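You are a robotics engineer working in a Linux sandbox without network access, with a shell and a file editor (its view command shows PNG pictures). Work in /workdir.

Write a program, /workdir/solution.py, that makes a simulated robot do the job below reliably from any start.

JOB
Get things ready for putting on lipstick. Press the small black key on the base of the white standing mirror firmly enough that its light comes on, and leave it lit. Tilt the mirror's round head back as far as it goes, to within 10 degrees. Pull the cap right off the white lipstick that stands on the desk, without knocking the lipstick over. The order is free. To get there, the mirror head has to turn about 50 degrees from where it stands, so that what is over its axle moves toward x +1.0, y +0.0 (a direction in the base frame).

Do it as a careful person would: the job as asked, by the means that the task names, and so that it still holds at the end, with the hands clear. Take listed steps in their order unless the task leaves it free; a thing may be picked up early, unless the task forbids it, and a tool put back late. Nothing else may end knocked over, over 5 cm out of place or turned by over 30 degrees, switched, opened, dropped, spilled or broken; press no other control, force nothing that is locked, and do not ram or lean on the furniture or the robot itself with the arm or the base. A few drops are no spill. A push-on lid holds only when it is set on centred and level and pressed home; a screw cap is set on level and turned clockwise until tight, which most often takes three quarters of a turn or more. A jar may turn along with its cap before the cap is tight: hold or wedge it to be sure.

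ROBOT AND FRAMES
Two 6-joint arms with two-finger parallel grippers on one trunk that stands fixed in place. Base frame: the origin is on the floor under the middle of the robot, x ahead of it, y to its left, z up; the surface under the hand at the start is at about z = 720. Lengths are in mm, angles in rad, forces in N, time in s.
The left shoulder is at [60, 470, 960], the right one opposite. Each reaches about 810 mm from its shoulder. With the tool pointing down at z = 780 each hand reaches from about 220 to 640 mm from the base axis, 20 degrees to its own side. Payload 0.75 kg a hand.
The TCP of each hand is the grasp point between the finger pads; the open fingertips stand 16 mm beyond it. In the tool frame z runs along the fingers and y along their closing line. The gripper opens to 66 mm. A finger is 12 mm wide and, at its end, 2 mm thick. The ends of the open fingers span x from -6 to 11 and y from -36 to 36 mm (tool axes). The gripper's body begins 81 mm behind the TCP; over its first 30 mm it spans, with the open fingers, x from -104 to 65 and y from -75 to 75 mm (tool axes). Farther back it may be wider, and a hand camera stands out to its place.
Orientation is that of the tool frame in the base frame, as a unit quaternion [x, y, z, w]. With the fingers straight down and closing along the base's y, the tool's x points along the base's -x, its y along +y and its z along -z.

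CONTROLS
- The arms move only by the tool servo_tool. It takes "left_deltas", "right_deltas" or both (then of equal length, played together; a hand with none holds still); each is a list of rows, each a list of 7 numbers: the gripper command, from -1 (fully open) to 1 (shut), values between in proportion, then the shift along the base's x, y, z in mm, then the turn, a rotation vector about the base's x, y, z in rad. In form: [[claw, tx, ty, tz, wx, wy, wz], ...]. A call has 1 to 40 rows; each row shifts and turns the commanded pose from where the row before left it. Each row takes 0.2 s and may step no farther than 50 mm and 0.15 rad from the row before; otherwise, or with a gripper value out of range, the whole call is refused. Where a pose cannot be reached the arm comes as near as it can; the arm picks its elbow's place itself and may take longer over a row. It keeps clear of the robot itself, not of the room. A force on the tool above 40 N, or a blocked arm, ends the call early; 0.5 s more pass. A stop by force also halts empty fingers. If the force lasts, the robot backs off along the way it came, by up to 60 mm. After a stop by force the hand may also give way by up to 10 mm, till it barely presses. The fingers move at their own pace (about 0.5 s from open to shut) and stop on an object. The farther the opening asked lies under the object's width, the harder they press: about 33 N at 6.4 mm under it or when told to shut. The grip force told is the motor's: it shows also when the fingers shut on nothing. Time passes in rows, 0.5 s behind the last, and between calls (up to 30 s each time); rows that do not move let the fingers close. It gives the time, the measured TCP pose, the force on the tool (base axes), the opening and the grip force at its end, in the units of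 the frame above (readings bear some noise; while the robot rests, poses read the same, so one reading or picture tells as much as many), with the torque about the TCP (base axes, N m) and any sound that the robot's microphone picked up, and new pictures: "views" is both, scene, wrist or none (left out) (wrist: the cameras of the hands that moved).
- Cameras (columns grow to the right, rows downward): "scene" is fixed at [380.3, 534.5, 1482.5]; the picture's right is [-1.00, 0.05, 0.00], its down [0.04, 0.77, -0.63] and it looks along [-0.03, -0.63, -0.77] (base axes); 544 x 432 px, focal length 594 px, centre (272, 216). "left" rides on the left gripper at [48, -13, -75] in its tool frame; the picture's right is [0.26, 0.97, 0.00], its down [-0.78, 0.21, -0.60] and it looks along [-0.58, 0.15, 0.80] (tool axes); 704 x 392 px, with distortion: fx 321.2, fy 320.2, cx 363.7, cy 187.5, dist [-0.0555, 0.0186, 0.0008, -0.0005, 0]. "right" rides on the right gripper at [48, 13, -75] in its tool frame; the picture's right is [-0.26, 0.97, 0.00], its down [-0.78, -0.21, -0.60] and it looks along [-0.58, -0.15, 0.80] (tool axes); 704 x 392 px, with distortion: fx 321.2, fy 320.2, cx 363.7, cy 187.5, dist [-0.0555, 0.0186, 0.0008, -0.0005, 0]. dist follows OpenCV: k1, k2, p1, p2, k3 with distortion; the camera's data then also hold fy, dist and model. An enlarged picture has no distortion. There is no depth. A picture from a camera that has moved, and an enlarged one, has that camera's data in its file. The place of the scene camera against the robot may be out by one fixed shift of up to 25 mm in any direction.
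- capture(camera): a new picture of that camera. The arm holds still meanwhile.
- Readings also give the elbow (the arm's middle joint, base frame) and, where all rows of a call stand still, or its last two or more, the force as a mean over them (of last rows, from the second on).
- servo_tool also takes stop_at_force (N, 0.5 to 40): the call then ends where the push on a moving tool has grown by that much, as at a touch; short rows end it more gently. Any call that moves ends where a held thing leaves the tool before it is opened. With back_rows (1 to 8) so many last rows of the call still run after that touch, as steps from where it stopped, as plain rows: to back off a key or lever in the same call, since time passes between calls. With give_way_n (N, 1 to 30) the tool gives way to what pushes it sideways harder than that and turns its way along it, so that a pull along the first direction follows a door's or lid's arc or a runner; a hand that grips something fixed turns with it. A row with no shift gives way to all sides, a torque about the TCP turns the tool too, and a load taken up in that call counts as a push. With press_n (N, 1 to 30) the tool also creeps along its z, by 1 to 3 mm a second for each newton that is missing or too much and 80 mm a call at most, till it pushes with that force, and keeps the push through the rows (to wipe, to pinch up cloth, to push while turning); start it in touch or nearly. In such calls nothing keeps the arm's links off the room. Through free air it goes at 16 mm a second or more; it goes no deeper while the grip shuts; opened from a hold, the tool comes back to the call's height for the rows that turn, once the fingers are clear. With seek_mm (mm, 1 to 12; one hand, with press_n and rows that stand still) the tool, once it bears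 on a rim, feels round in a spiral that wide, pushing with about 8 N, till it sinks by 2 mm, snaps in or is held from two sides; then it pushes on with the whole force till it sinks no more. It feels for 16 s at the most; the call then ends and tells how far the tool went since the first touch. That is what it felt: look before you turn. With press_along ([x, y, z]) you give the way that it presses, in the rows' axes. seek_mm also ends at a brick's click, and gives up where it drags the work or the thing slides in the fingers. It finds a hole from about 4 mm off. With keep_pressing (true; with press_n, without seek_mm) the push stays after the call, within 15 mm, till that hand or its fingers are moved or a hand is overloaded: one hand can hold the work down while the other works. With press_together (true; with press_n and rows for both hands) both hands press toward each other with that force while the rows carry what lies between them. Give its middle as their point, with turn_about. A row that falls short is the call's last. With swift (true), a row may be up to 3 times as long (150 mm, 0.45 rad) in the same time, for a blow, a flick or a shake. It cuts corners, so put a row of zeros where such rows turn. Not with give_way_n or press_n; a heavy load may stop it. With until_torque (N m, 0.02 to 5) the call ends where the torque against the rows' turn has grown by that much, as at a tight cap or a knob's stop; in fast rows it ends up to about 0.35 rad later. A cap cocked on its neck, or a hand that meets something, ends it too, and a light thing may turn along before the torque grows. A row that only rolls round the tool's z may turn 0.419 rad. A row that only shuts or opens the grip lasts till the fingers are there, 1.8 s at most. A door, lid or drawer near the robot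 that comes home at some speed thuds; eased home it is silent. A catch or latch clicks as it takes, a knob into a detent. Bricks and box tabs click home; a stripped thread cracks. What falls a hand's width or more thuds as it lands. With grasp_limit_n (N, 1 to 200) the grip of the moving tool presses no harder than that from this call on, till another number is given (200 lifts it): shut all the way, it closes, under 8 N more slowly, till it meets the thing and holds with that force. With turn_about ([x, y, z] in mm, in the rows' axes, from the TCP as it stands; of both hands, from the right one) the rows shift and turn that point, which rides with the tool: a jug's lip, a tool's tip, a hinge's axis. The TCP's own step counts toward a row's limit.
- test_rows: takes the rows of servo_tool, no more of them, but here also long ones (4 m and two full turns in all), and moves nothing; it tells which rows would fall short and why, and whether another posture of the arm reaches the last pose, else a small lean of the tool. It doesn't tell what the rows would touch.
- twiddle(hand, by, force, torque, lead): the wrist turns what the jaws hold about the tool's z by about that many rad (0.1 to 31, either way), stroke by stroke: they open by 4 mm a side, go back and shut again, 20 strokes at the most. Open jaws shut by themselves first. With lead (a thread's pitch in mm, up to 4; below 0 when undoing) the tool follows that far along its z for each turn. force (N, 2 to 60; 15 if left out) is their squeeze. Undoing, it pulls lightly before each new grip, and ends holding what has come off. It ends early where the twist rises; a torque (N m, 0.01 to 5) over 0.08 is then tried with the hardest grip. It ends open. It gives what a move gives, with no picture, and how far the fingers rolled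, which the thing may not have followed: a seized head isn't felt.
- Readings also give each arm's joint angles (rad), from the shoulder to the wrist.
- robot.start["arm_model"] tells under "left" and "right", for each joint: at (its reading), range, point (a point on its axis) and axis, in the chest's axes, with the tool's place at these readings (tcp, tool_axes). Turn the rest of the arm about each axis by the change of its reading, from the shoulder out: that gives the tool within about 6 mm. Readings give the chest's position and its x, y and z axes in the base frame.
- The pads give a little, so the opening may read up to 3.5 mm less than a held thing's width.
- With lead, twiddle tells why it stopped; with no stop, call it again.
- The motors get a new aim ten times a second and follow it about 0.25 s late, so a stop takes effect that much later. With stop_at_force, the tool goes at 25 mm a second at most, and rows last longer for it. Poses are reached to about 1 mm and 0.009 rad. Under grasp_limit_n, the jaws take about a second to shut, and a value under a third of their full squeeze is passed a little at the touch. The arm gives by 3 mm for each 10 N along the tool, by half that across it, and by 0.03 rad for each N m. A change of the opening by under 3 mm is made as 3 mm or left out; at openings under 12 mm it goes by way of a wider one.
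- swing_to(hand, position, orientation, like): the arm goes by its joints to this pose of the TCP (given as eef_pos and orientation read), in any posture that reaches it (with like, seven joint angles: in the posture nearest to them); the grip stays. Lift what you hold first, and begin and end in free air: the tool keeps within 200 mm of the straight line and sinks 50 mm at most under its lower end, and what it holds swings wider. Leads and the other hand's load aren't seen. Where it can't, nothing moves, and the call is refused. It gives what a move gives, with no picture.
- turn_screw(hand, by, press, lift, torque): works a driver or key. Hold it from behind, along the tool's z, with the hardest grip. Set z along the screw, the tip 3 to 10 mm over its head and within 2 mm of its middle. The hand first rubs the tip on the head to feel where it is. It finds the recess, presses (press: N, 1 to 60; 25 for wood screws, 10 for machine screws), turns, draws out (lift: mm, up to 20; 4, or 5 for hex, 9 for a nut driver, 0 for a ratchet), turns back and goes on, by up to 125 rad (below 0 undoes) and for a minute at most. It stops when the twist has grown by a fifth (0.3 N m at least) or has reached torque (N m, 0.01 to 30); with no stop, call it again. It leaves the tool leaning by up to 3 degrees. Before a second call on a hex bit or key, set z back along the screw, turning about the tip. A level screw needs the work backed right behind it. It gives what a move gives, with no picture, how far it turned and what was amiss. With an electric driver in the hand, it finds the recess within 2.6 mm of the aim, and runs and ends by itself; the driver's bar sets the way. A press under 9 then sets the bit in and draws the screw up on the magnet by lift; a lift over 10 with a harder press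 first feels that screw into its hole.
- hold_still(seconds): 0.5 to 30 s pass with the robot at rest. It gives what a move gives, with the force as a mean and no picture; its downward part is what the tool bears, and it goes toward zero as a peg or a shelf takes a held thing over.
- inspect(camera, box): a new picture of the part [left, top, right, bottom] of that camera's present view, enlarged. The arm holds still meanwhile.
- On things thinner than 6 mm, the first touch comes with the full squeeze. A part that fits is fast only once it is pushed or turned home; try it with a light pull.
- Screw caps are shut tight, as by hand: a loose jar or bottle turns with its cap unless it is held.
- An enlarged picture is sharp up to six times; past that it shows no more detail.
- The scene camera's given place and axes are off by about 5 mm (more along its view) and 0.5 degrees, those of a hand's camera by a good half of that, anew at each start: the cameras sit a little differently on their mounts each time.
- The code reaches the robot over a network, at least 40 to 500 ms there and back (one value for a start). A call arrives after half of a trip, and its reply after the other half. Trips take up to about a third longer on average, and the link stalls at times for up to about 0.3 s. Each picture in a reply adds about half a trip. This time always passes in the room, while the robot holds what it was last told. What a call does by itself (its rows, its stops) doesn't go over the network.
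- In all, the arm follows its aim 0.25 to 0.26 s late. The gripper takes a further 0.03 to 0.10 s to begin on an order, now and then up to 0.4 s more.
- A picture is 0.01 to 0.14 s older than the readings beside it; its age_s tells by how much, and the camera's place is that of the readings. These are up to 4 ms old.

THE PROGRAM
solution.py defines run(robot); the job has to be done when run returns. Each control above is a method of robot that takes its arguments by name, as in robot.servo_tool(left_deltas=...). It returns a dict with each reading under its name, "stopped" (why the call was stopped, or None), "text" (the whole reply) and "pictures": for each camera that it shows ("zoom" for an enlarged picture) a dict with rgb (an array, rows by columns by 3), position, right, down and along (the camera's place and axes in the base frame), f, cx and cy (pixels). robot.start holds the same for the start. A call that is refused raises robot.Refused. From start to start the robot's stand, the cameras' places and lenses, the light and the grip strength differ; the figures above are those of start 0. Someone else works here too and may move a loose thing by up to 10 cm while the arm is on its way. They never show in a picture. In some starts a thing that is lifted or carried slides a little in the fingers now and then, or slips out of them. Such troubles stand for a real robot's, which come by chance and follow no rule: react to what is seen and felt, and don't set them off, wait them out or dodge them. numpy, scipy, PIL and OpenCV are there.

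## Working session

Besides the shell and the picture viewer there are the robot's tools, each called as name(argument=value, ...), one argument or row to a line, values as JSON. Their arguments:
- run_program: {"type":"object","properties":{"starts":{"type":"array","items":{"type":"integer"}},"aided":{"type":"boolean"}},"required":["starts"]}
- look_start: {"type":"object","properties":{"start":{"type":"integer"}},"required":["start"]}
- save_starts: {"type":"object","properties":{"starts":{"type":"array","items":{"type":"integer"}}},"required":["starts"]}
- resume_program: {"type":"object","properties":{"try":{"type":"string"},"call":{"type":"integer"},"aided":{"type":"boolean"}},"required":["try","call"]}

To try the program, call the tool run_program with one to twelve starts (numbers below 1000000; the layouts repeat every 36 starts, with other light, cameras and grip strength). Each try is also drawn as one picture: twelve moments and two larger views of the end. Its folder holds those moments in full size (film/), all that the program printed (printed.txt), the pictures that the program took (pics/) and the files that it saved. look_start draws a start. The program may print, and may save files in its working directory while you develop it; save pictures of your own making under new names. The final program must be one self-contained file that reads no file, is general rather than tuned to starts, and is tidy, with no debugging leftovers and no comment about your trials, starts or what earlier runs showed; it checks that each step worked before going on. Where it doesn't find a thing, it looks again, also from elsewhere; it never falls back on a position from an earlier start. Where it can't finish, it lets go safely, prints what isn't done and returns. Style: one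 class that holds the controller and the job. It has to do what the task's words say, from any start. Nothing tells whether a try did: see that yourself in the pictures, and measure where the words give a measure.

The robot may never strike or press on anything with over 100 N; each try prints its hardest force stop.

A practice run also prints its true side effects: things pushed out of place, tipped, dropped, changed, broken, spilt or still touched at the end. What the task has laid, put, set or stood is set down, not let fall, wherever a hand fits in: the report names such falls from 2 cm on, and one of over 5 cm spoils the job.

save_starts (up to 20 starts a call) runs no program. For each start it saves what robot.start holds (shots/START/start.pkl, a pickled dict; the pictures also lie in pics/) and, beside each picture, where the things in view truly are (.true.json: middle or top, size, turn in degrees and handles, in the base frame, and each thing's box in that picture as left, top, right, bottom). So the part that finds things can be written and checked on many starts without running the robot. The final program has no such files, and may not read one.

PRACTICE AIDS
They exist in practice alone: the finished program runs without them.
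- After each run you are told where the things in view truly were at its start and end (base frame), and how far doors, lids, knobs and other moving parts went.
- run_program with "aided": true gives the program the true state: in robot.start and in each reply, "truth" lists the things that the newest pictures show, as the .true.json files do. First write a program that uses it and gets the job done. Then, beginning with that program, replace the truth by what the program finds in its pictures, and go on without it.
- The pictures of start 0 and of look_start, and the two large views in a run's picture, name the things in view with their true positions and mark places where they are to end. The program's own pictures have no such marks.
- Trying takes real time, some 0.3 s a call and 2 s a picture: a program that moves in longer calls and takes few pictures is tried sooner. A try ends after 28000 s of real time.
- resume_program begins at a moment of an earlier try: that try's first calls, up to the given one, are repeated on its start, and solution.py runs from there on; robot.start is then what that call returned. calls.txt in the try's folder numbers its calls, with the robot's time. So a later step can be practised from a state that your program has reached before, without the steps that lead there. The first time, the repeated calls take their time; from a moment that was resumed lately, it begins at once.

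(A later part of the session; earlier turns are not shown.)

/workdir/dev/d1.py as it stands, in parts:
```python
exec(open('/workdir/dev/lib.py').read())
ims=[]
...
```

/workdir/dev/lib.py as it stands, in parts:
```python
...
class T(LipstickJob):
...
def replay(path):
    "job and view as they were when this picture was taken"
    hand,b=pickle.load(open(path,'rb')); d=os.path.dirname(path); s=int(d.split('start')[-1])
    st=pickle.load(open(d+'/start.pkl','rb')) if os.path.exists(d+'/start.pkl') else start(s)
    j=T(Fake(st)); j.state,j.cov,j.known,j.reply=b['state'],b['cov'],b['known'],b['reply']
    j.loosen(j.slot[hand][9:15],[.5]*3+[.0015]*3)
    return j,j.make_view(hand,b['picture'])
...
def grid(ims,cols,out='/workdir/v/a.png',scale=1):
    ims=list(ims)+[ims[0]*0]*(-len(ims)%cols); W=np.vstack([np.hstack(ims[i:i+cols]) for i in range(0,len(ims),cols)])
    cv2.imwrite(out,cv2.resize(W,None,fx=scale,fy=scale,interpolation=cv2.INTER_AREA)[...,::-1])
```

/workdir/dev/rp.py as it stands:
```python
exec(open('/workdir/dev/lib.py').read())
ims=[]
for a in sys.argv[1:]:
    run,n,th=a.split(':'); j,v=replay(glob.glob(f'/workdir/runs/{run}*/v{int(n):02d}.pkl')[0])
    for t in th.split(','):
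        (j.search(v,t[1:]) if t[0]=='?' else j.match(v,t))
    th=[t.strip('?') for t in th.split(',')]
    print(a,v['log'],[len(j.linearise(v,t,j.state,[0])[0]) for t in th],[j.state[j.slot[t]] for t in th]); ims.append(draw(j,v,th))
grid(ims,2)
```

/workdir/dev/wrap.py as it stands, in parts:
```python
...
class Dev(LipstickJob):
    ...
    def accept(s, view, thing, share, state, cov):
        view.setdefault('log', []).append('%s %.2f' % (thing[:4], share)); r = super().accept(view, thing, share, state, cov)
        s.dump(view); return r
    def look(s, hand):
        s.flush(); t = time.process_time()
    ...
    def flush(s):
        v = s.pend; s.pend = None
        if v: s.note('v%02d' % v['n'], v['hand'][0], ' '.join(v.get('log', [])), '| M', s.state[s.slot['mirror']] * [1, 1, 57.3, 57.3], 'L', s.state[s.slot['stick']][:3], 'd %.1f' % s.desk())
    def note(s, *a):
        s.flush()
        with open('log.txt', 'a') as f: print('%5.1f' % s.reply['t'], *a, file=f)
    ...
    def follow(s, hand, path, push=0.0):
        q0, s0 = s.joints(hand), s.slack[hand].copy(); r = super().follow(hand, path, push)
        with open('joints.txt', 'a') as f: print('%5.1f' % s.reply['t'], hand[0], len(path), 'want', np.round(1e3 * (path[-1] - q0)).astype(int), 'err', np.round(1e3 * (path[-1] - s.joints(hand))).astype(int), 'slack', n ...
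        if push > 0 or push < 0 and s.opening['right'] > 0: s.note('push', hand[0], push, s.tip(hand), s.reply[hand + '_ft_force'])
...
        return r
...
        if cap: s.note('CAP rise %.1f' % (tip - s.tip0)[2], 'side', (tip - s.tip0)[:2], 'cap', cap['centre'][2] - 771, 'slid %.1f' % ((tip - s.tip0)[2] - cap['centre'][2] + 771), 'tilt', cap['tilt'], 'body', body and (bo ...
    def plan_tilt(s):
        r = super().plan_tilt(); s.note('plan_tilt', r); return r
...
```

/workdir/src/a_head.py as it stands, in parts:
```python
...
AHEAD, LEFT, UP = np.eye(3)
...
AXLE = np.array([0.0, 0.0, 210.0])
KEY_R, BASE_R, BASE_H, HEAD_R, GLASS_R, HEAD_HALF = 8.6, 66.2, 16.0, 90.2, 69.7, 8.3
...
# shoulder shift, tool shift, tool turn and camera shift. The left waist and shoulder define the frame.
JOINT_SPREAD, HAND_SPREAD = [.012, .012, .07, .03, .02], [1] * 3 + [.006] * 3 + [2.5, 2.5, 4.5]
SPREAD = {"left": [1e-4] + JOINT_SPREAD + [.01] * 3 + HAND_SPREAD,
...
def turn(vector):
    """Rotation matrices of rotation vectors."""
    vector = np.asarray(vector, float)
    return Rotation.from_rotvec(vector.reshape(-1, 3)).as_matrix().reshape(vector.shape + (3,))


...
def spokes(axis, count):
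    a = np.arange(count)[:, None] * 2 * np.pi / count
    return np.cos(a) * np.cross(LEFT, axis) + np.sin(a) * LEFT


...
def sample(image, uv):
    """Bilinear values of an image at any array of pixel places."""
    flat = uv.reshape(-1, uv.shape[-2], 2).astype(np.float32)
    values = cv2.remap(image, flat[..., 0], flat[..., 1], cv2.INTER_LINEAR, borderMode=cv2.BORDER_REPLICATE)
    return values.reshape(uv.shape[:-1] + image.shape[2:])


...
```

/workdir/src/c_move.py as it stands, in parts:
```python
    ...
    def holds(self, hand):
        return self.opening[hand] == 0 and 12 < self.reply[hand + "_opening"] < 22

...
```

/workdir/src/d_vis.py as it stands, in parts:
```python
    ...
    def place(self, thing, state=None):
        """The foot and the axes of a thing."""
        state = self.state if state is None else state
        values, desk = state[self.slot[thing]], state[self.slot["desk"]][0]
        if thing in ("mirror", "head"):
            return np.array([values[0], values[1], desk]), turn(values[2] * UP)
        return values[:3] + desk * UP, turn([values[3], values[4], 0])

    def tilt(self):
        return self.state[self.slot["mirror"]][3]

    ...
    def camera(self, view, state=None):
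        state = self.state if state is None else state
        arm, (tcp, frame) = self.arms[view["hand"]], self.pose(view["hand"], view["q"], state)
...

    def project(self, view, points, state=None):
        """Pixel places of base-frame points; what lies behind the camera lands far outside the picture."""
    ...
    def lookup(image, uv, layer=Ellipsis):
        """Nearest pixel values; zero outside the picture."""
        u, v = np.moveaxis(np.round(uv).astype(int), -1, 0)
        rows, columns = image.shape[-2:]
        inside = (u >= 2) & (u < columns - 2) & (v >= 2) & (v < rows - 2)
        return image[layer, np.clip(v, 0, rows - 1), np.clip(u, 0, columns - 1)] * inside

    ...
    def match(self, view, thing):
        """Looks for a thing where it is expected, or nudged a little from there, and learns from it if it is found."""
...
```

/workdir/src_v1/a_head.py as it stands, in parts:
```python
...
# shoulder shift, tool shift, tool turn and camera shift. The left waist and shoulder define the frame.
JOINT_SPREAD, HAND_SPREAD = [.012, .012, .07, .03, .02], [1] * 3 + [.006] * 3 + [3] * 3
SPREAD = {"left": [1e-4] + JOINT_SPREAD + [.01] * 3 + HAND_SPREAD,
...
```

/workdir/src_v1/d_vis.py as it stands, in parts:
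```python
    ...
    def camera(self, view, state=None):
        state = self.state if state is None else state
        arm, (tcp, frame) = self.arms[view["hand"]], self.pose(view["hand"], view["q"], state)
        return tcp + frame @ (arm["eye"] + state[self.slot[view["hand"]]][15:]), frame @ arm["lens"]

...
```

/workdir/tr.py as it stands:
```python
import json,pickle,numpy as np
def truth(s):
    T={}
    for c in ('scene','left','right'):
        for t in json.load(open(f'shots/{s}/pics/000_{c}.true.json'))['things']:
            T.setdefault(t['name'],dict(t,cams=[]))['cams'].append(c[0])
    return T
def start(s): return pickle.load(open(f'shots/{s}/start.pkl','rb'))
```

```bash
cd /workdir && grep -n "depth = \|np.clip(uv" src/d_vis.py && python - <<'EOF'
p='/workdir/src/d_vis.py'; s=open(p).read()
s=s.replace('''return tcp + frame @ (arm["eye"] + state[self.slot[view["hand"]]][15:]), frame @ arm["lens"]''','''axes = frame @ arm["lens"]
        return tcp + frame @ arm["eye"] + axes @ state[self.slot[view["hand"]]][15:], axes''')
open(p,'w').write(s)
p='/workdir/src/a_head.py'; s=open(p).read()
s=s.replace("[1] * 3 + [.006] * 3 + [3] * 3","[1] * 3 + [.006] * 3 + [2.5, 2.5, 4.5]")
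open(p,'w').write(s)
p='/workdir/dev/wrap.py'; s=open(p).read()
s=s.replace('''        return r
    def plan_tilt''','''        if s.watch and s.cap_spot is not None and s.holds('left') and hand == 'left': s.watch_cap()
        return r
    watch = False
    def watch_cap(s):
        c = s.robot.capture(camera='left'); T = {t['name']: t for t in c.get('truth') or []}
        cap, body = T.get('white-cased pink lipstick cap'), T.get('white-cased pink lipstick')
        tip = s.tip('left'); s.tip0 = getattr(s, 'tip0', None) if getattr(s, 'tip0', None) is not None else tip
        if cap: s.note('CAP rise %.1f' % (tip - s.tip0)[2], 'side', (tip - s.tip0)[:2], 'cap', cap['centre'][2] - 771, 'slid %.1f' % ((tip - s.tip0)[2] - cap['centre'][2] + 771), 'tilt', cap['tilt'], 'body', body and (body['centre'][2], body['tilt']), 'open', s.reply['left_opening'], s.reply['left_gripper_force'])
    def plan_tilt''')
open(p,'w').write(s)
EOF
cat > dev/x4.py <<'EOF'
def run(robot):
    j = Dev(robot); j.watch = True
    try:
        j.run()
    finally:
        j.flush()
EOF
./mk.sh dev/wrap.py dev/x4.py; sed -i 's/^/&/' dev/lib.py; echo ok
```

```text
89:        depth = np.maximum(local[..., 2], 2)
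96:        return np.clip(uv, -1e4, 1e4)
ok
```

run_program(
  starts=[81234,114569,3,5],
  aided=true,
)

```text
start 81234: the program ran to its end; ended at 269 s after 162 calls; force stops 0; side effects: none; picture: runs/020_start81234/film.png
truly, at the start (base frame, mm): mirror light key middle [388.0, 80.0, 738.0], slid to -0.0 (shut 0.0, open 2.0); mirror head middle [431.0, 80.0, 930.0], turned to 10.0 degrees (shut -10.0, open 60.0); white-cased pink lipstick middle [420.0, -160.0, 735.0], turned 0.0 degrees; lid middle [500.0, 330.0, 847.0], turned 80.0 degrees; white-cased pink lipstick cap middle [420.0, -160.0, 771.0], turned 0.0 degrees; lighted mirror middle [430.0, 80.0, 831.0], turned -90.0 degrees; micellar water bottle middle [500.0, 330.0, 786.0], turned 80.0 degrees; foundation brush middle [600.0, 311.0, 804.0], turned -9.0 degrees; blending brush middle [582.0, 359.0, 804.0], turned -130.0 degrees; lipstick stand middle [525.0, -80.0, 739.0], turned 0.0 degrees; foundation pump middle [625.0, -72.0, 826.0], slid to -0.0 (shut 0.0, open 5.0); powder brush middle [560.0, 220.0, 736.0], turned 4.0 degrees; eyeshadow brush middle [633.0, 350.0, 804.0], turned 110.0 degrees
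truly, at the end (base frame, mm): mirror light key middle [388.0, 83.0, 738.0], slid to -0.0 (shut 0.0, open 2.0); mirror head middle [431.0, 82.0, 929.0], turned to 59.0 degrees (shut -10.0, open 60.0); white-cased pink lipstick middle [426.0, -158.0, 735.0], turned 1.0 degrees; lid middle [500.0, 330.0, 847.0], turned 80.0 degrees; white-cased pink lipstick sleeve middle [426.0, -158.0, 767.0], turned to -0.0 degrees (shut 0.0, open 540.0); white-cased pink lipstick bullet middle [426.0, -159.0, 764.0], slid to -0.0 (shut -1.0, open 23.0); white-cased pink lipstick cap middle [373.0, -120.0, 742.0], turned 2.0 degrees; lighted mirror middle [430.0, 82.0, 831.0], turned -92.0 degrees; micellar water bottle middle [500.0, 330.0, 786.0], turned 80.0 degrees; foundation brush middle [600.0, 311.0, 804.0], turned -9.0 degrees; white basket middle [550.0, -260.0, 748.0], turned 3.0 degrees; lipstick stand middle [525.0, -80.0, 739.0], turned 0.0 degrees; dip dish middle [510.0, 440.0, 735.0], turned 0.0 degrees; eyeshadow brush middle [633.0, 350.0, 804.0], turned 110.0 degrees; powder brush middle [560.0, 220.0, 736.0], turned 4.0 degrees
truly, parts that move: mirror light key slides from 0 (shut) to 2 (open) mm: -0 at the start, -0 to 1.1 on the way, -0 at the end; mirror head turns from -10 (shut) to 60 (open) degrees: 10 at the start, 10 to 59 on the way, 59 at the end; foundation pump slides from 0 (shut) to 5 (open) mm: -0 at the start, -0 to -0 on the way, -0 at the end; white-cased pink lipstick sleeve turns from 0 (shut) to 540 (open) degrees: -0 at the start, -0 to -0 on the way, -0 at the end; white-cased pink lipstick bullet slides from -1 (shut) to 23 (open) mm: -0 at the start, -0 to -0 on the way, -0 at the end; face drawer slides from 0 (shut) to 320 (open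) mm: 0 at the start, 0 to 0 on the way, 0 at the end; eye drawer slides from 0 (shut) to 320 (open) mm: 0 at the start, 0 to 0 on the way, 0 at the end

start 114569: the program ran to its end; ended at 266 s after 171 calls; force stops 0; side effects: none; picture: runs/020_start114569/film.png
truly, at the start (base frame, mm): mirror light key middle [388.0, 180.0, 738.0], slid to -0.0 (shut 0.0, open 2.0); mirror head middle [431.0, 180.0, 930.0], turned to 10.0 degrees (shut -10.0, open 60.0); white-cased pink lipstick middle [420.0, -60.0, 735.0], turned 0.0 degrees; lid middle [500.0, 430.0, 847.0], turned 80.0 degrees; white-cased pink lipstick cap middle [420.0, -60.0, 771.0], turned 0.0 degrees; lighted mirror middle [430.0, 180.0, 831.0], turned -90.0 degrees; micellar water bottle middle [500.0, 430.0, 786.0], turned 80.0 degrees; foundation brush middle [600.0, 411.0, 804.0], turned -9.0 degrees; blending brush middle [582.0, 459.0, 804.0], turned -130.0 degrees; lipstick stand middle [525.0, 20.0, 739.0], turned 0.0 degrees; foundation pump middle [625.0, 28.0, 826.0], slid to -0.0 (shut 0.0, open 5.0); powder brush middle [560.0, 320.0, 736.0], turned 4.0 degrees; eyeshadow brush middle [633.0, 450.0, 804.0], turned 110.0 degrees; tumbler middle [605.0, 440.0, 766.0], turned 0.0 degrees; white basket middle [550.0, -160.0, 748.0], turned 3.0 degrees; foundation bottle middle [625.0, 30.0, 767.0], turned 0.0 degrees
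truly, at the end (base frame, mm): mirror light key middle [387.0, 181.0, 738.0], slid to -0.0 (shut 0.0, open 2.0); mirror head middle [430.0, 180.0, 929.0], turned to 57.6 degrees (shut -10.0, open 60.0); white-cased pink lipstick middle [422.0, -59.0, 735.0], turned 3.0 degrees; lighted mirror middle [429.0, 180.0, 831.0], turned -91.0 degrees; white-cased pink lipstick sleeve middle [422.0, -59.0, 767.0], turned to -0.0 degrees (shut 0.0, open 540.0); white-cased pink lipstick bullet middle [422.0, -59.0, 764.0], slid to -0.0 (shut -1.0, open 23.0); white-cased pink lipstick cap middle [366.0, -23.0, 742.0], turned 3.0 degrees; micellar water bottle middle [500.0, 430.0, 786.0], turned 80.0 degrees; white basket middle [550.0, -160.0, 748.0], turned 3.0 degrees
truly, parts that move: mirror light key slides from 0 (shut) to 2 (open) mm: -0 at the start, -0 to 1.1 on the way, -0 at the end; mirror head turns from -10 (shut) to 60 (open) degrees: 10 at the start, 10 to 57.6 on the way, 57.6 at the end; foundation pump slides from 0 (shut) to 5 (open) mm: -0 at the start, -0 to -0 on the way, -0 at the end; white-cased pink lipstick sleeve turns from 0 (shut) to 540 (open) degrees: 0 at the start, 0 to 0.1 on the way, -0 at the end; white-cased pink lipstick bullet slides from -1 (shut) to 23 (open) mm: -0 at the start, -0 to -0 on the way, -0 at the end; face drawer slides from 0 (shut) to 320 (open) mm: 0 at the start, 0 to 0 on the way, 0 at the end; eye drawer slides from 0 (shut) to 320 (open) mm: 0 at the start, 0 to 0 on the way, 0 at the end
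Trouble: the mirror wasn't where it had been
Trouble: the mirror wasn't where it had been

start 3: the program ran to its end; ended at 222 s after 152 calls; force stops 0; side effects: none; picture: runs/020_start3/film.png
truly, at the start (base frame, mm): mirror light key middle [388.0, 130.0, 738.0], slid to -0.0 (shut 0.0, open 2.0); mirror head middle [431.0, 130.0, 930.0], turned to 10.0 degrees (shut -10.0, open 60.0); white-cased pink lipstick middle [420.0, -110.0, 735.0], turned 0.0 degrees; white-cased pink lipstick cap middle [420.0, -110.0, 771.0], turned 0.0 degrees; lipstick stand middle [525.0, -30.0, 739.0], turned 0.0 degrees; foundation pump middle [625.0, -22.0, 826.0], slid to -0.0 (shut 0.0, open 5.0); lighted mirror middle [430.0, 130.0, 831.0], turned -90.0 degrees; white basket middle [550.0, -210.0, 748.0], turned 3.0 degrees; foundation bottle middle [625.0, -20.0, 767.0], turned 0.0 degrees; lid middle [500.0, 380.0, 847.0], turned 80.0 degrees
truly, at the end (base frame, mm): mirror light key middle [387.0, 132.0, 738.0], slid to -0.0 (shut 0.0, open 2.0); mirror head middle [429.0, 131.0, 929.0], turned to 59.1 degrees (shut -10.0, open 60.0); white-cased pink lipstick middle [421.0, -109.0, 735.0], turned -3.0 degrees; lighted mirror middle [429.0, 131.0, 831.0], turned -91.0 degrees; white-cased pink lipstick sleeve middle [421.0, -109.0, 767.0], turned to 0.1 degrees (shut 0.0, open 540.0); white-cased pink lipstick bullet middle [421.0, -109.0, 764.0], slid to 0.0 (shut -1.0, open 23.0); white-cased pink lipstick cap middle [367.0, -73.0, 742.0], turned 0.0 degrees; micellar water bottle middle [500.0, 380.0, 786.0], turned 80.0 degrees; foundation brush middle [600.0, 361.0, 804.0], turned -9.0 degrees; white basket middle [550.0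, -210.0, 748.0], turned 3.0 degrees
truly, parts that move: mirror light key slides from 0 (shut) to 2 (open) mm: -0 at the start, -0 to 0.7 on the way, -0 at the end; mirror head turns from -10 (shut) to 60 (open) degrees: 10 at the start, 10 to 59.1 on the way, 59.1 at the end; foundation pump slides from 0 (shut) to 5 (open) mm: -0 at the start, -0 to -0 on the way, -0 at the end; white-cased pink lipstick sleeve turns from 0 (shut) to 540 (open) degrees: 0.1 at the start, 0 to 0.3 on the way, 0.1 at the end; white-cased pink lipstick bullet slides from -1 (shut) to 23 (open) mm: 0 at the start, 0 to 0 on the way, 0 at the end; eye drawer slides from 0 (shut) to 320 (open) mm: 0 at the start, 0 to 0 on the way, 0 at the end

start 5: the program ran to its end; ended at 220 s after 153 calls; force stops 0; side effects: none; picture: runs/020_start5/film.png
truly, at the start (base frame, mm): mirror light key middle [388.0, 180.0, 738.0], slid to -0.0 (shut 0.0, open 2.0); mirror head middle [431.0, 180.0, 930.0], turned to 10.0 degrees (shut -10.0, open 60.0); white-cased pink lipstick middle [420.0, -60.0, 735.0], turned 0.0 degrees; white-cased pink lipstick cap middle [420.0, -60.0, 771.0], turned 0.0 degrees; foundation pump middle [625.0, 28.0, 826.0], slid to -0.0 (shut 0.0, open 5.0); lipstick stand middle [525.0, 20.0, 739.0], turned 0.0 degrees; lighted mirror middle [430.0, 180.0, 831.0], turned -90.0 degrees; white basket middle [550.0, -160.0, 748.0], turned 3.0 degrees; foundation bottle middle [625.0, 30.0, 767.0], turned 0.0 degrees
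truly, at the end (base frame, mm): mirror light key middle [388.0, 181.0, 738.0], slid to -0.0 (shut 0.0, open 2.0); mirror head middle [431.0, 180.0, 929.0], turned to 59.1 degrees (shut -10.0, open 60.0); white-cased pink lipstick middle [421.0, -59.0, 735.0], turned 2.0 degrees; lighted mirror middle [430.0, 180.0, 831.0], turned -90.0 degrees; lid middle [500.0, 430.0, 847.0], turned 80.0 degrees; white-cased pink lipstick sleeve middle [421.0, -59.0, 767.0], turned to -0.0 degrees (shut 0.0, open 540.0); white-cased pink lipstick bullet middle [421.0, -59.0, 764.0], slid to -0.0 (shut -1.0, open 23.0); white-cased pink lipstick cap middle [370.0, -20.0, 742.0], turned 3.0 degrees; micellar water bottle middle [500.0, 430.0, 786.0], turned 80.0 degrees
truly, parts that move: mirror light key slides from 0 (shut) to 2 (open) mm: -0 at the start, -0 to 1.1 on the way, -0 at the end; mirror head turns from -10 (shut) to 60 (open) degrees: 10 at the start, 10 to 59.1 on the way, 59.1 at the end; foundation pump slides from 0 (shut) to 5 (open) mm: -0 at the start, -0 to -0 on the way, -0 at the end; white-cased pink lipstick sleeve turns from 0 (shut) to 540 (open) degrees: 0 at the start, 0 to 0 on the way, -0 at the end; white-cased pink lipstick bullet slides from -1 (shut) to 23 (open) mm: 0 at the start, 0 to 0 on the way, -0 at the end; face drawer slides from 0 (shut) to 320 (open) mm: 0 at the start, 0 to 0 on the way, 0 at the end; eye drawer slides from 0 (shut) to 320 (open) mm: 0 at the start, 0 to 0 on the way, 0 at the end
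```

```bash
cd /workdir && for s in 81234 114569 3 5; do echo == $s; grep -E 'CAP|pop|plan_grasps' runs/020_start$s/log.txt | cut -c1-130; done; grep -nE 'v[0-9]+ l mirr 0\.[0-6]|CLEAR' runs/020_start114569/log.txt | cut -c1-140
```

```text
== 81234
 85.8 plan_grasps 28.6 [70 35] [-40  42]
138.7 CAP rise 0.0 side [0. 0.] cap 0.0 slid 0.0 tilt 1 body (735.0, 1) open 17.4 24.9
140.6 REPLY None ['heard: pop'] [ 417.5 -156.3  776.2]
140.6 CAP rise 3.0 side [ 1.8 -0.7] cap 4.0 slid -1.0 tilt 2 body (735.0, 1) open 17.4 25.1
142.9 CAP rise 3.7 side [-1.3  3.9] cap 4.0 slid -0.3 tilt 1 body (735.0, 1) open 17.4 24.7
144.8 CAP rise 11.2 side [0.2 0.7] cap 11.0 slid 0.2 tilt 1 body (735.0, 1) open 17.4 24.3
146.7 CAP rise 15.0 side [1.7 0.6] cap 17.0 slid -2.0 tilt 1 body (735.0, 1) open 17.4 25.0
148.9 CAP rise 27.8 side [1.6 1.1] cap 29.0 slid -1.2 tilt 1 body (735.0, 1) open 17.4 25.1
151.1 CAP rise 45.3 side [2.4 1.1] cap 45.0 slid 0.3 tilt 1 body (735.0, 1) open 17.4 24.7
153.0 CAP rise 42.6 side [2.3 1.3] cap 42.0 slid 0.6 tilt 1 body (735.0, 1) open 17.4 24.8
155.0 CAP rise 56.5 side [ 3.7 -1.4] cap 56.0 slid 0.5 tilt 1 body (735.0, 1) open 17.4 25.2
156.9 CAP rise 57.1 side [ 4.3 -0.1] cap 56.0 slid 1.1 tilt 2 body (735.0, 1) open 17.4 24.9
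158.8 CAP rise 44.4 side [1.2 4.9] cap 44.0 slid 0.4 tilt 1 body (735.0, 1) open 17.4 25.0
160.6 CAP rise 50.9 side [0.4 1.6] cap 52.0 slid -1.1 tilt 1 body (735.0, 1) open 17.4 25.2
163.3 CAP rise 55.4 side [-28.9  21.6] cap 56.0 slid -0.6 tilt 2 body (735.0, 1) open 17.4 24.8
165.2 CAP rise 51.2 side [-30.4  27.4] cap 50.0 slid 1.2 tilt 1 body (735.0, 1) open 17.4 24.8
168.4 CAP rise -2.8 side [-49.3  43.5] cap -3.0 slid 0.2 tilt 3 body (735.0, 1) open 17.4 25.2
170.2 CAP rise -23.8 side [-49.1  48. ] cap -24.0 slid 0.2 tilt 0 body (735.0, 1) open 17.4 24.9
172.0 CAP rise -17.4 side [-48.8  41.3] cap -16.0 slid -1.4 tilt 2 body (735.0, 1) open 17.4 25.3
174.6 CAP rise -29.4 side [-48.8  41.5] cap -29.0 slid -0.4 tilt 2 body (735.0, 1) open 17.4 25.0
176.6 CAP rise -30.0 side [-47.9  41.3] cap -29.0 slid -1.0 tilt 2 body (735.0, 1) open 17.4 24.4
235.4 CAP rise 188.3 side [ 18.6 303.4] cap -29.0 slid 217.3 tilt 0 body (735.0, 0) open 18.2 25.1
237.9 CAP rise 187.8 side [ 24.3 302.9] cap -29.0 slid 216.8 tilt 0 body (735.0, 0) open 18.2 24.7
240.5 CAP rise 185.5 side [ 27.8 301.9] cap -29.0 slid 214.5 tilt 0 body (735.0, 0) open 18.2 24.9
243.0 CAP rise 182.8 side [ 32.6 303.5] cap -29.0 slid 211.8 tilt 0 body (735.0, 0) open 18.2 24.4
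245.4 CAP rise 177.8 side [ 34.3 304.1] cap -29.0 slid 206.8 tilt 0 body (735.0, 0) open 18.2 25.0
247.8 CAP rise 175.8 side [ 41.1 302.8] cap -29.0 slid 204.8 tilt 0 body (735.0, 0) open 18.1 24.9
249.7 CAP rise 174.9 side [ 39.8 302.6] cap -29.0 slid 203.9 tilt 0 body (735.0, 0) open 18.1 24.8
== 114569
 80.3 plan_grasps 19.9 [75 35] [-35  42]
122.0 REPLY None ['heard: pop'] [427.1 -48.8 778. ]
122.0 CAP rise 0.0 side [0. 0.] cap 3.0 slid -3.0 tilt 2 body (735.0, 1) open 17.3 33.1
123.7 CAP rise 2.7 side [-2.8  2.7] cap 4.0 slid -1.3 tilt 1 body (735.0, 2) open 17.3 33.0
125.1 CAP rise 10.6 side [-2.9  3.2] cap 12.0 slid -1.4 tilt 0 body (735.0, 2) open 17.3 32.6
126.5 CAP rise 14.6 side [-0.7  0. ] cap 17.0 slid -2.4 tilt 2 body (735.0, 1) open 17.3 33.4
128.3 CAP rise 27.1 side [-0.5  0.1] cap 29.0 slid -1.9 tilt 1 body (735.0, 1) open 17.3 32.9
130.0 CAP rise 41.6 side [-0.1  3. ] cap 44.0 slid -2.4 tilt 1 body (735.0, 2) open 17.3 33.0
131.6 CAP rise 48.1 side [-0.7  1.3] cap 50.0 slid -1.9 tilt 1 body (735.0, 2) open 17.3 32.7
133.9 CAP rise 54.2 side [-30.2  24.3] cap 56.0 slid -1.8 tilt 1 body (735.0, 2) open 17.3 32.8
135.3 CAP rise 54.6 side [-31.9  23.1] cap 56.0 slid -1.4 tilt 2 body (735.0, 2) open 17.3 33.7
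136.6 CAP rise 55.2 side [-31.8  21.2] cap 57.0 slid -1.8 tilt 2 body (735.0, 2) open 17.3 33.2
137.9 CAP rise 48.8 side [-33.1  23.6] cap 51.0 slid -2.2 tilt 1 body (735.0, 1) open 17.3 32.9
140.9 CAP rise -15.8 side [-53.8  40. ] cap -14.0 slid -1.8 tilt 2 body (735.0, 1) open 17.3 32.9
142.2 CAP rise -20.7 side [-55.8  39.5] cap -18.0 slid -2.7 tilt 1 body (735.0, 1) open 17.3 33.0
144.2 CAP rise -31.6 side [-55.5  38. ] cap -29.0 slid -2.6 tilt 2 body (735.0, 1) open 17.3 32.9
145.7 CAP rise -31.4 side [-54.9  37.2] cap -29.0 slid -2.4 tilt 2 body (735.0, 1) open 17.3 33.2
237.5 CAP rise 184.8 side [ 13.2 304.3] cap -29.0 slid 213.8 tilt 0 body (735.0, 0) open 18.0 32.8
239.5 CAP rise 183.1 side [ 17.5 303.5] cap -29.0 slid 212.1 tilt 0 body (735.0, 0) open 18.0 33.4
241.6 CAP rise 181.0 side [ 23.2 303.1] cap -29.0 slid 210.0 tilt 0 body (735.0, 0) open 18.0 32.7
243.7 CAP rise 177.3 side [ 25.9 303.5] cap -29.0 slid 206.3 tilt 0 body (735.0, 0) open 18.0 33.4
245.6 CAP rise 174.7 side [ 30.4 303.6] cap -29.0 slid 203.7 tilt 0 body (735.0, 0) open 18.0 33.4
247.0 CAP rise 174.5 side [ 31.  303.8] cap -29.0 slid 203.5 tilt 0 body (735.0, 0) open 18.0 33.4
248.9 CAP rise 169.6 side [ 30.8 303.8] cap -29.0 slid 198.6 tilt 0 body (735.0, 0) open 18.0 33.1
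== 3
 75.0 plan_grasps 19.6 [75 35] [-35  42]
121.7 REPLY None ['heard: pop'] [ 435.3 -102.6  781.1]
121.7 CAP rise 0.0 side [0. 0.] cap 3.0 slid -3.0 tilt 1 body (735.0, 0) open 17.5 29.2
123.5 CAP rise 10.9 side [-1.2  1. ] cap 12.0 slid -1.1 tilt 1 body (735.0, 1) open 17.5 28.9
125.0 CAP rise 12.1 side [-0.8  1.9] cap 15.0 slid -2.9 tilt 0 body (735.0, 1) open 17.5 28.7
126.8 CAP rise 25.2 side [-1.   2.4] cap 28.0 slid -2.8 tilt 1 body (735.0, 1) open 17.5 29.4
128.6 CAP rise 36.9 side [-1.   2.1] cap 39.0 slid -2.1 tilt 0 body (735.0, 2) open 17.5 28.4
130.4 CAP rise 51.6 side [ 1.9 -0.2] cap 53.0 slid -1.4 tilt 0 body (735.0, 2) open 17.5 28.9
131.8 CAP rise 52.6 side [ 0.4 -2.2] cap 55.0 slid -2.4 tilt 1 body (735.0, 2) open 17.5 28.7
133.2 CAP rise 47.3 side [-0.8  1.6] cap 50.0 slid -2.7 tilt 2 body (735.0, 1) open 17.5 28.0
135.3 CAP rise 51.9 side [-31.2  23.8] cap 55.0 slid -3.1 tilt 2 body (735.0, 1) open 17.5 28.9
138.2 CAP rise -7.5 side [-55.3  37.6] cap -5.0 slid -2.5 tilt 3 body (735.0, 1) open 17.5 28.3
139.6 CAP rise -24.6 side [-55.6  43.3] cap -22.0 slid -2.6 tilt 1 body (735.0, 1) open 17.5 28.9
141.0 CAP rise -20.1 side [-53.9  39. ] cap -18.0 slid -2.1 tilt 2 body (735.0, 1) open 17.5 29.2
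143.3 CAP rise -31.4 side [-54.7  37.8] cap -29.0 slid -2.4 tilt 2 body (735.0, 1) open 17.5 28.6
144.8 CAP rise -31.6 side [-54.8  36.7] cap -29.0 slid -2.6 tilt 2 body (735.0, 1) open 17.5 28.9
195.8 CAP rise 183.7 side [ 14.5 303.5] cap -29.0 slid 212.7 tilt 0 body (735.0, 0) open 17.9 29.3
197.8 CAP rise 181.1 side [ 19.3 303.2] cap -29.0 slid 210.1 tilt 0 body (735.0, 0) open 17.9 29.1
199.8 CAP rise 177.8 side [ 23.4 303.5] cap -29.0 slid 206.8 tilt 0 body (735.0, 0) open 17.9 28.8
201.9 CAP rise 175.3 side [ 28.3 303.7] cap -29.0 slid 204.3 tilt 0 body (735.0, 0) open 17.9 28.8
204.0 CAP rise 171.5 side [ 32.  303.5] cap -29.0 slid 200.5 tilt 0 body (735.0, 0) open 17.9 28.7
205.9 CAP rise 167.4 side [ 34.  303.8] cap -29.0 slid 196.4 tilt 0 body (735.0, 0) open 17.9 28.8
== 5
 77.1 plan_grasps 19.6 [75 35] [-35  42]
119.6 REPLY None ['heard: pop'] [443.4 -45.8 775.4]
119.6 CAP rise 0.0 side [0. 0.] cap 2.0 slid -2.0 tilt 1 body (735.0, 1) open 17.5 33.5
121.4 CAP rise 3.5 side [-2.5  0.7] cap 4.0 slid -0.5 tilt 0 body (735.0, 1) open 17.5 33.1
122.8 CAP rise 8.3 side [-2.5 -0. ] cap 9.0 slid -0.7 tilt 1 body (735.0, 1) open 17.5 33.0
124.2 CAP rise 12.5 side [-1.3 -0.4] cap 14.0 slid -1.5 tilt 1 body (735.0, 1) open 17.5 32.8
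126.0 CAP rise 28.4 side [-0.5  0.1] cap 29.0 slid -0.6 tilt 1 body (735.0, 1) open 17.5 32.9
127.8 CAP rise 50.9 side [ 1.2 -3.7] cap 51.0 slid -0.1 tilt 2 body (735.0, 1) open 17.5 33.1
129.3 CAP rise 44.8 side [-0.5 -0.1] cap 45.0 slid -0.2 tilt 1 body (735.0, 1) open 17.5 32.7
131.5 CAP rise 50.5 side [-28.9  22. ] cap 50.0 slid 0.5 tilt 2 body (735.0, 1) open 17.5 33.6
132.8 CAP rise 47.4 side [-32.8  22.9] cap 47.0 slid 0.4 tilt 2 body (735.0, 1) open 17.5 33.6
135.5 CAP rise -9.6 side [-54.2  37.3] cap -10.0 slid 0.4 tilt 1 body (735.0, 1) open 17.5 32.7
136.9 CAP rise -22.3 side [-57.3  40.6] cap -22.0 slid -0.3 tilt 1 body (735.0, 1) open 17.5 33.1
138.2 CAP rise -15.7 side [-55.1  32.4] cap -16.0 slid 0.3 tilt 1 body (735.0, 1) open 17.5 33.2
139.6 CAP rise -16.3 side [-52.8  35.4] cap -16.0 slid -0.3 tilt 1 body (735.0, 1) open 17.5 33.3
141.8 CAP rise -29.6 side [-52.2  39.2] cap -29.0 slid -0.6 tilt 1 body (735.0, 1) open 17.5 33.4
143.3 CAP rise -28.2 side [-51.8  37.6] cap -28.0 slid -0.2 tilt 1 body (735.0, 1) open 17.5 33.0
194.4 CAP rise 185.2 side [ 11.8 303.3] cap -29.0 slid 214.2 tilt 0 body (735.0, 0) open 17.9 32.7
196.4 CAP rise 183.0 side [ 15.6 303. ] cap -29.0 slid 212.0 tilt 0 body (735.0, 0) open 17.9 33.0
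198.3 CAP rise 181.2 side [ 21.6 303.6] cap -29.0 slid 210.2 tilt 0 body (735.0, 0) open 17.9 33.1
200.3 CAP rise 177.4 side [ 24.3 302.8] cap -29.0 slid 206.4 tilt 0 body (735.0, 0) open 17.9 33.1
202.3 CAP rise 173.6 side [ 27.7 303.9] cap -29.0 slid 202.6 tilt 0 body (735.0, 0) open 17.9 33.2
204.3 CAP rise 170.3 side [ 30.9 302.6] cap -29.0 slid 199.3 tilt 0 body (735.0, 0) open 17.9 33.4
73:177.7 v26 l mirr 0.67 mirr 0.80 | M [431.7 193.1   1.2   7.4] L [425.6 -47.    0.8] d 719.8
77:191.1 v29 l mirr 0.54 | M [431.1 192.7   1.    8.4] L [425.5 -46.9   0.6] d 719.6
78:191.1 CLEAR
82:208.4 v32 l mirr 0.64 | M [429.2 190.3   1.2   9.7] L [425.5 -47.1   0.6] d 719.6
83:208.4 CLEAR
107:263.0 CLEAR
```

```bash
cd /workdir && sed -n '66,100p' runs/020_start114569/log.txt | cut -c1-130 | grep -v CAP; python dev/rp.py 020_start114569:26:mirror 020_start114569:29:mirror 020_start114569:32:mirror 020_start114569:28:mirror
```

```text
144.2 settle l 1.1 -> 1.1 in 0 tip [371.5 -10.8 746.4] push -2 F [-6.6, 12.2, 12.7] [0.04, 0.46, -0.14]
168.2 MOVED white-cased pink lipstick cap [420. -60. 771.] -> [366. -23. 742.] 3.0 0
168.2 v24 r body 0.97 | M [430.7 191.3   0.8   9.9] L [425.3 -47.4   0.8] d 719.9
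168.2 uncapped True
174.3 v25 l mirr 0.77 | M [430.6 191.4   0.9   9.9] L [425.6 -47.    0.8] d 719.8
177.7 v26 l mirr 0.67 mirr 0.80 | M [431.7 193.1   1.2   7.4] L [425.6 -47.    0.8] d 719.8
182.5 v27 l mirr 0.71 | M [431.4 193.1   1.    8.7] L [425.6 -46.8   0.6] d 719.7
185.8 v28 l mirr 0.86 head 0.89 | M [431.1 192.7   1.    8.4] L [425.5 -46.9   0.6] d 719.6
185.8 plan_tilt ('left', (1, 56, 35))
191.1 v29 l mirr 0.54 | M [431.1 192.7   1.    8.4] L [425.5 -46.9   0.6] d 719.6
191.1 CLEAR
198.9 v30 l mirr 0.77 | M [430.3 190.1   1.2   9.7] L [425.5 -46.9   0.6] d 719.6
202.4 v31 l mirr 0.72 head 0.37 | M [429.2 190.3   1.2   9.7] L [425.5 -47.1   0.6] d 719.6
202.4 plan_tilt ('left', (1, 56, 35))
208.4 v32 l mirr 0.64 | M [429.2 190.3   1.2   9.7] L [425.5 -47.1   0.6] d 719.6
208.4 CLEAR
216.0 v33 l mirr 0.87 | M [429.6 190.3   1.2   9.7] L [425.4 -47.2   0.6] d 719.6
218.6 v34 l mirr 0.80 head 0.34 | M [429.7 190.6   1.1   9.6] L [425.4 -47.2   0.6] d 719.6
218.6 plan_tilt ('left', (1, 56, 35))
223.9 v35 l mirr 0.71 | M [429.9 190.3   0.8   9.8] L [425.4 -47.2   0.6] d 719.2
228.5 settle l 5.5 -> 3.0 in 2 tip [436.6 274.  974.5] push 0.0 F [17.7, -1.0, -1.7] [-0.23, 0.2, -0.25]
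228.5 v36 l mirr 0.93 | M [429.9 190.4   0.6   9.9] L [425.5 -47.1   0.6] d 718.9
232.8 settle l 2.3 -> 0.7 in 2 tip [435.8 254.8 962.5] push 0.0 F [-14.9, 1.2, -0.8] [0.04, 0.06, -0.3]
236.0 grip l 17.6 33.0 [438.6 254.7 963.6]
237.5 settle l 2.4 -> 2.4 in 0 tip [440.3 255.6 962.8] push 0.0 F [-14.7, -1.1, 0.4] [0.05, -1.0, 0.5]
239.5 settle l 1.5 -> 1.5 in 0 tip [444.6 254.8 961.2] push 0.0 F [-16.2, -0.7, 2.0] [0.01, -0.97, 0.33]
241.6 settle l 2.3 -> 2.3 in 0 tip [450.3 254.3 959.1] push 0.0 F [-16.0, 0.6, 3.5] [0.33, -0.88, 0.35]
243.7 settle l 1.3 -> 1.3 in 0 tip [452.9 254.7 955.4] push 0.0 F [-16.6, 1.1, 3.3] [0.3, -0.87, 0.29]
020_start114569:26:mirror ['mirr 0.87'] [134] [array([431.2, 192.8,   0. ,   0.1])]
020_start114569:29:mirror ['mirr 0.00'] [28] [array([431.1, 192.7,   0. ,   0.1])]
020_start114569:32:mirror ['mirr 0.00'] [28] [array([429.2, 190.3,   0. ,   0.2])]
020_start114569:28:mirror ['mirr 0.86'] [132] [array([431.1, 192.6,   0. ,   0.1])]
```

View /workdir/v/a.png

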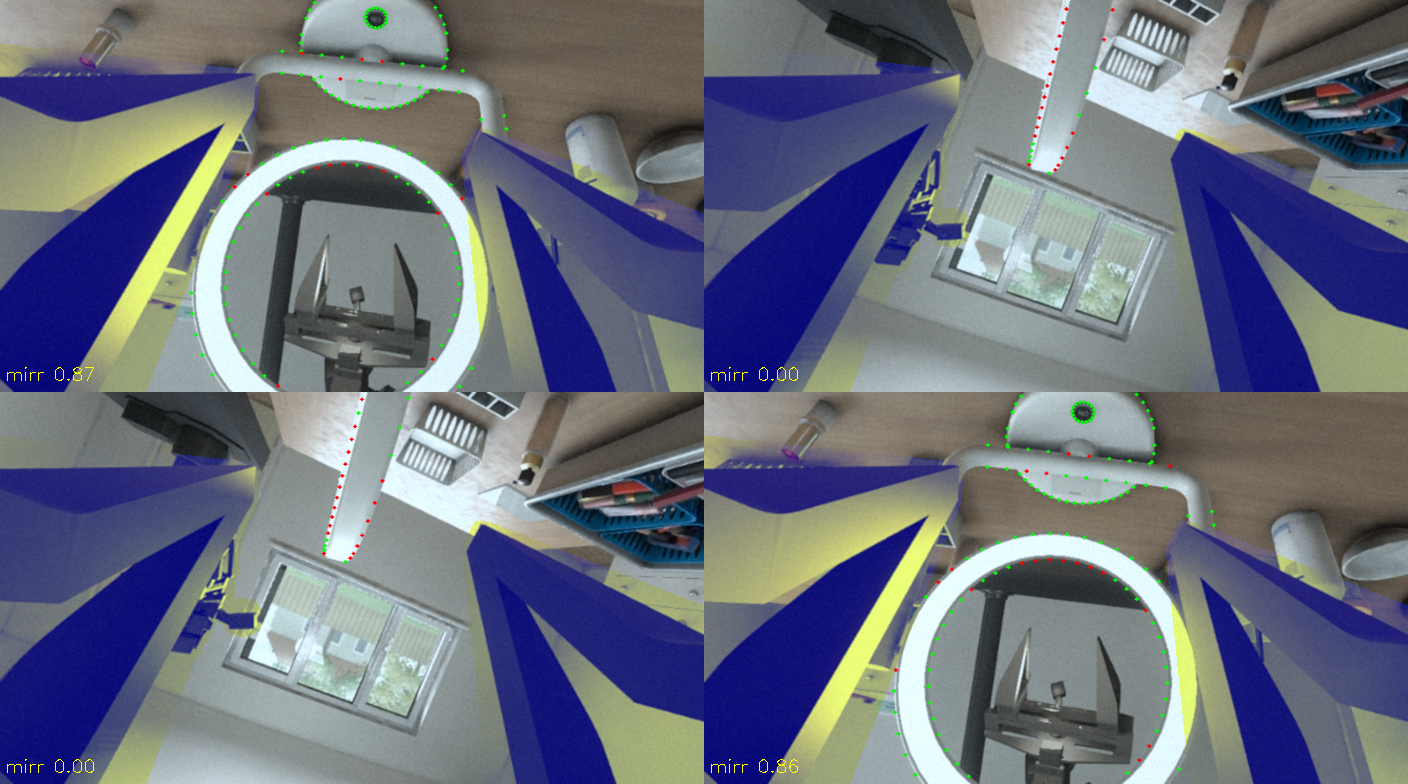

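```bash
cd /workdir && python dev/rp.py 020_start114569:31:mirror,head 020_start114569:34:head 020_start114569:30:mirror 016_start114569:33:head; grep -ohE 'head [0-9.]+' runs/01[56]*/log.txt runs/020*/log.txt | sort | tr '\n' ' '
```

```text
020_start114569:31:mirror,head ['mirr 0.72', 'head 0.37'] [132, 41] [array([429.2, 190.3,   0. ,   0.2]), array([429.2, 190.3,   0. ,   0.2])]
020_start114569:34:head ['head 0.93'] [40] [array([429.8, 191.5,   0. ,   0.2])]
020_start114569:30:mirror ['mirr 0.77'] [192] [array([430.3, 190.1,   0. ,   0.2])]
016_start114569:33:head ['head 0.71'] [34] [array([431.1, 190.8,   0. ,   0.2])]
head 0.17 head 0.34 head 0.37 head 0.39 head 0.71 head 0.87 head 0.89 head 0.93 head 0.94 head 0.95 head 0.95 head 0.98 head 1.00 head 1.00 head 1.00 head 1.00 head 1.00 head 1.00 head 1.00 head 1.00 head 1.00 head 1.00 head 1.00 head 1.00 head 1.00 head 1.00 
```

View /workdir/v/a.png

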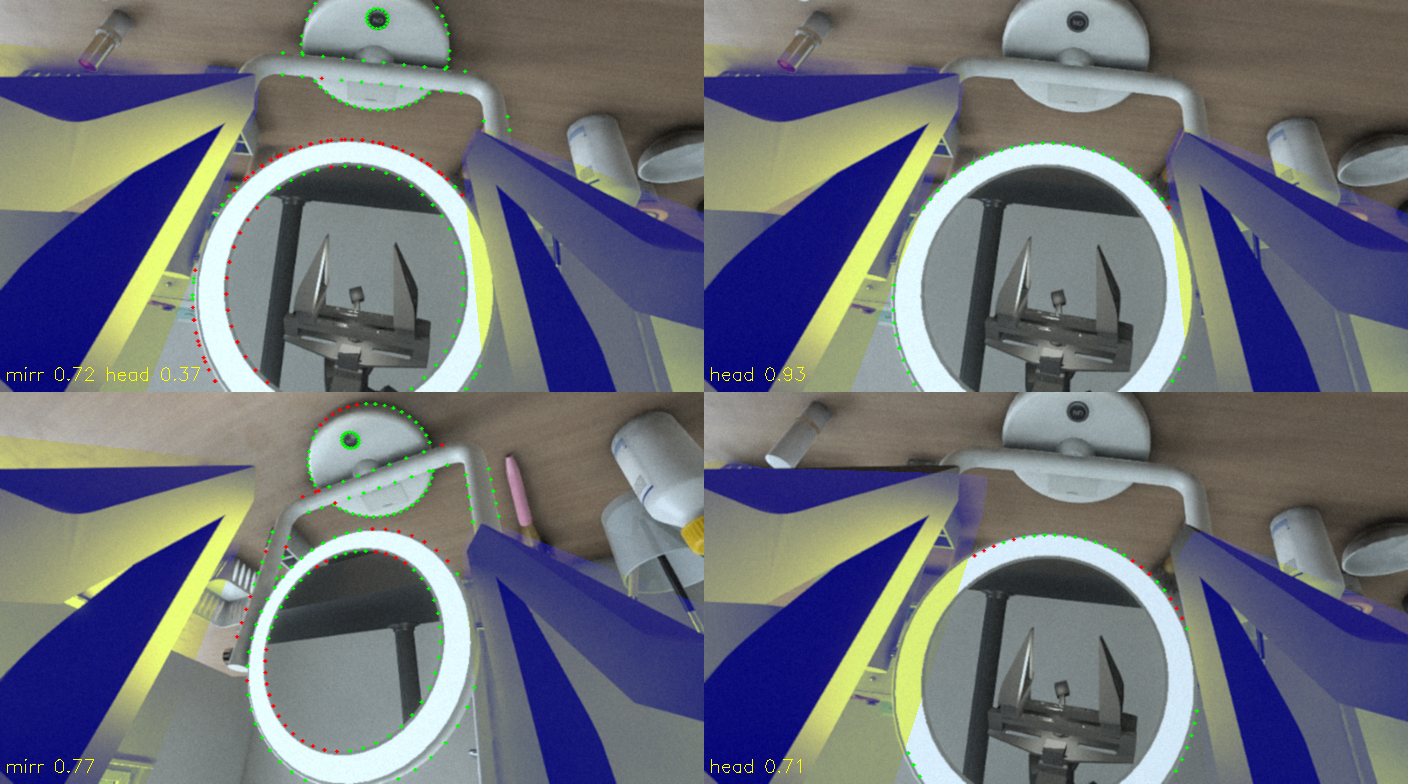

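```bash
cd /workdir && cat > dev/d2.py <<'EOF'
exec(open('/workdir/dev/lib.py').read())
import matplotlib; matplotlib.use('Agg'); import matplotlib.pyplot as plt
ims=[]
for run,n in (('020_start114569',4),('020_start114569',11),('020_start114569',34),('020_start3',4),('020_start3',11),('020_start5',11)):
    j,v=replay(f'/workdir/runs/{run}/v{n:02d}.pkl'); j.match(v,'mirror')
    foot,axes=j.place('mirror'); back=turn(j.tilt()*LEFT)@AHEAD
    r=np.arange(60,100,.1); S=spokes(back,180)
    P=AXLE-HEAD_HALF*back+r[:,None,None]*S
    uv=j.project(v,foot+P@axes.T)
    im=sample(v['picture']['rgb'],uv)*j.lookup(v['free'],uv)[...,None].astype(np.uint8)
    im=cv2.resize(im,(540,400),interpolation=cv2.INTER_NEAREST)
    for R in range(65,100,5): cv2.line(im,(0,(R-60)*10),(12,(R-60)*10),(255,0,0),1); cv2.putText(im,str(R),(14,(R-60)*10+4),0,.4,(255,0,0),1)
    for R in (GLASS_R,HEAD_R): im[int((R-60)*10),::6]=(0,255,0)
    cv2.putText(im,f'{run} {n} {v["log"]}',(40,390),0,.5,(255,255,0),1); ims.append(im)
grid(ims,3)
EOF
python dev/d2.py 2>&1 | tail -3 || true
```

```text
    import matplotlib; matplotlib.use('Agg'); import matplotlib.pyplot as plt
    ^^^^^^^^^^^^^^^^^
ModuleNotFoundError: No module named 'matplotlib'
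```

View /workdir/v/a.png

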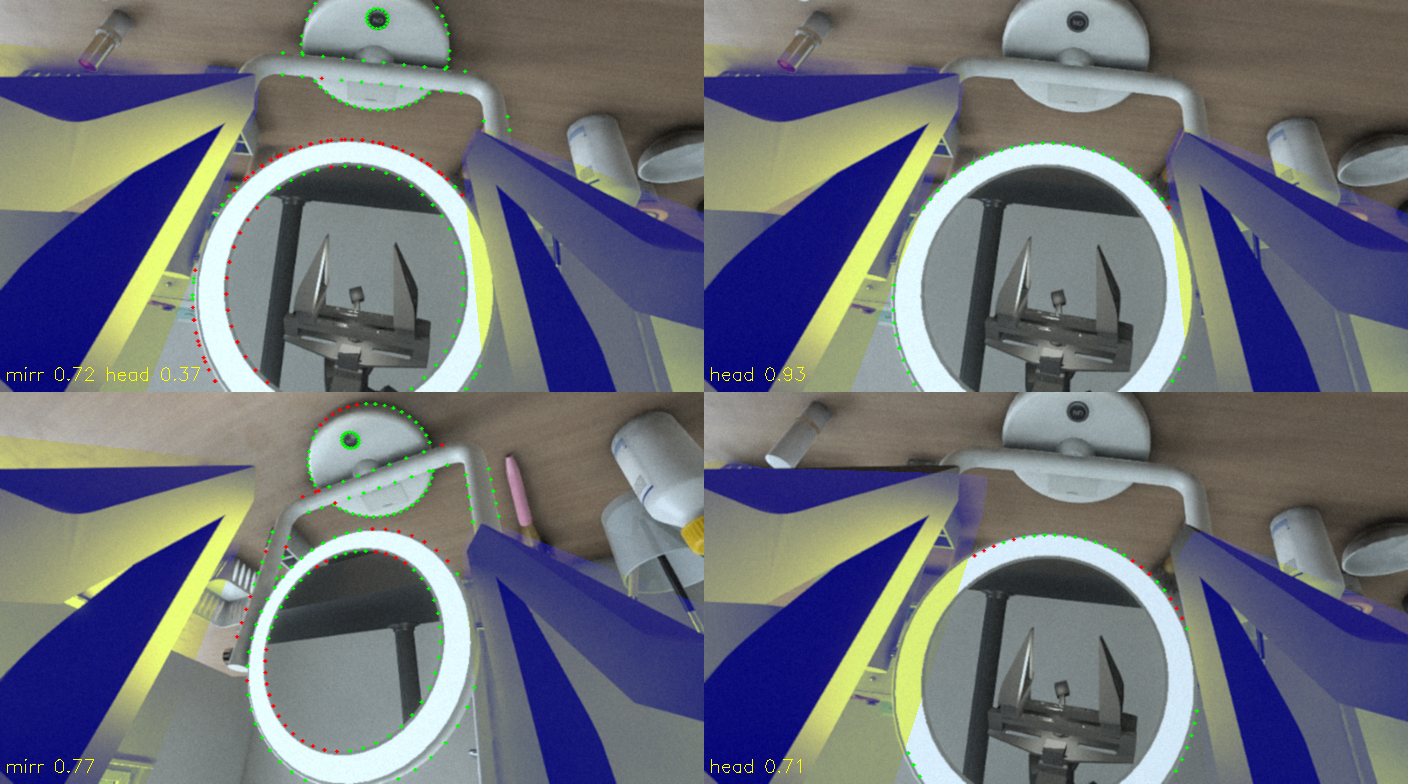

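```bash
cd /workdir && sed -i '/matplotlib/d' dev/d2.py && python dev/d2.py && echo done
```

```text
done
```

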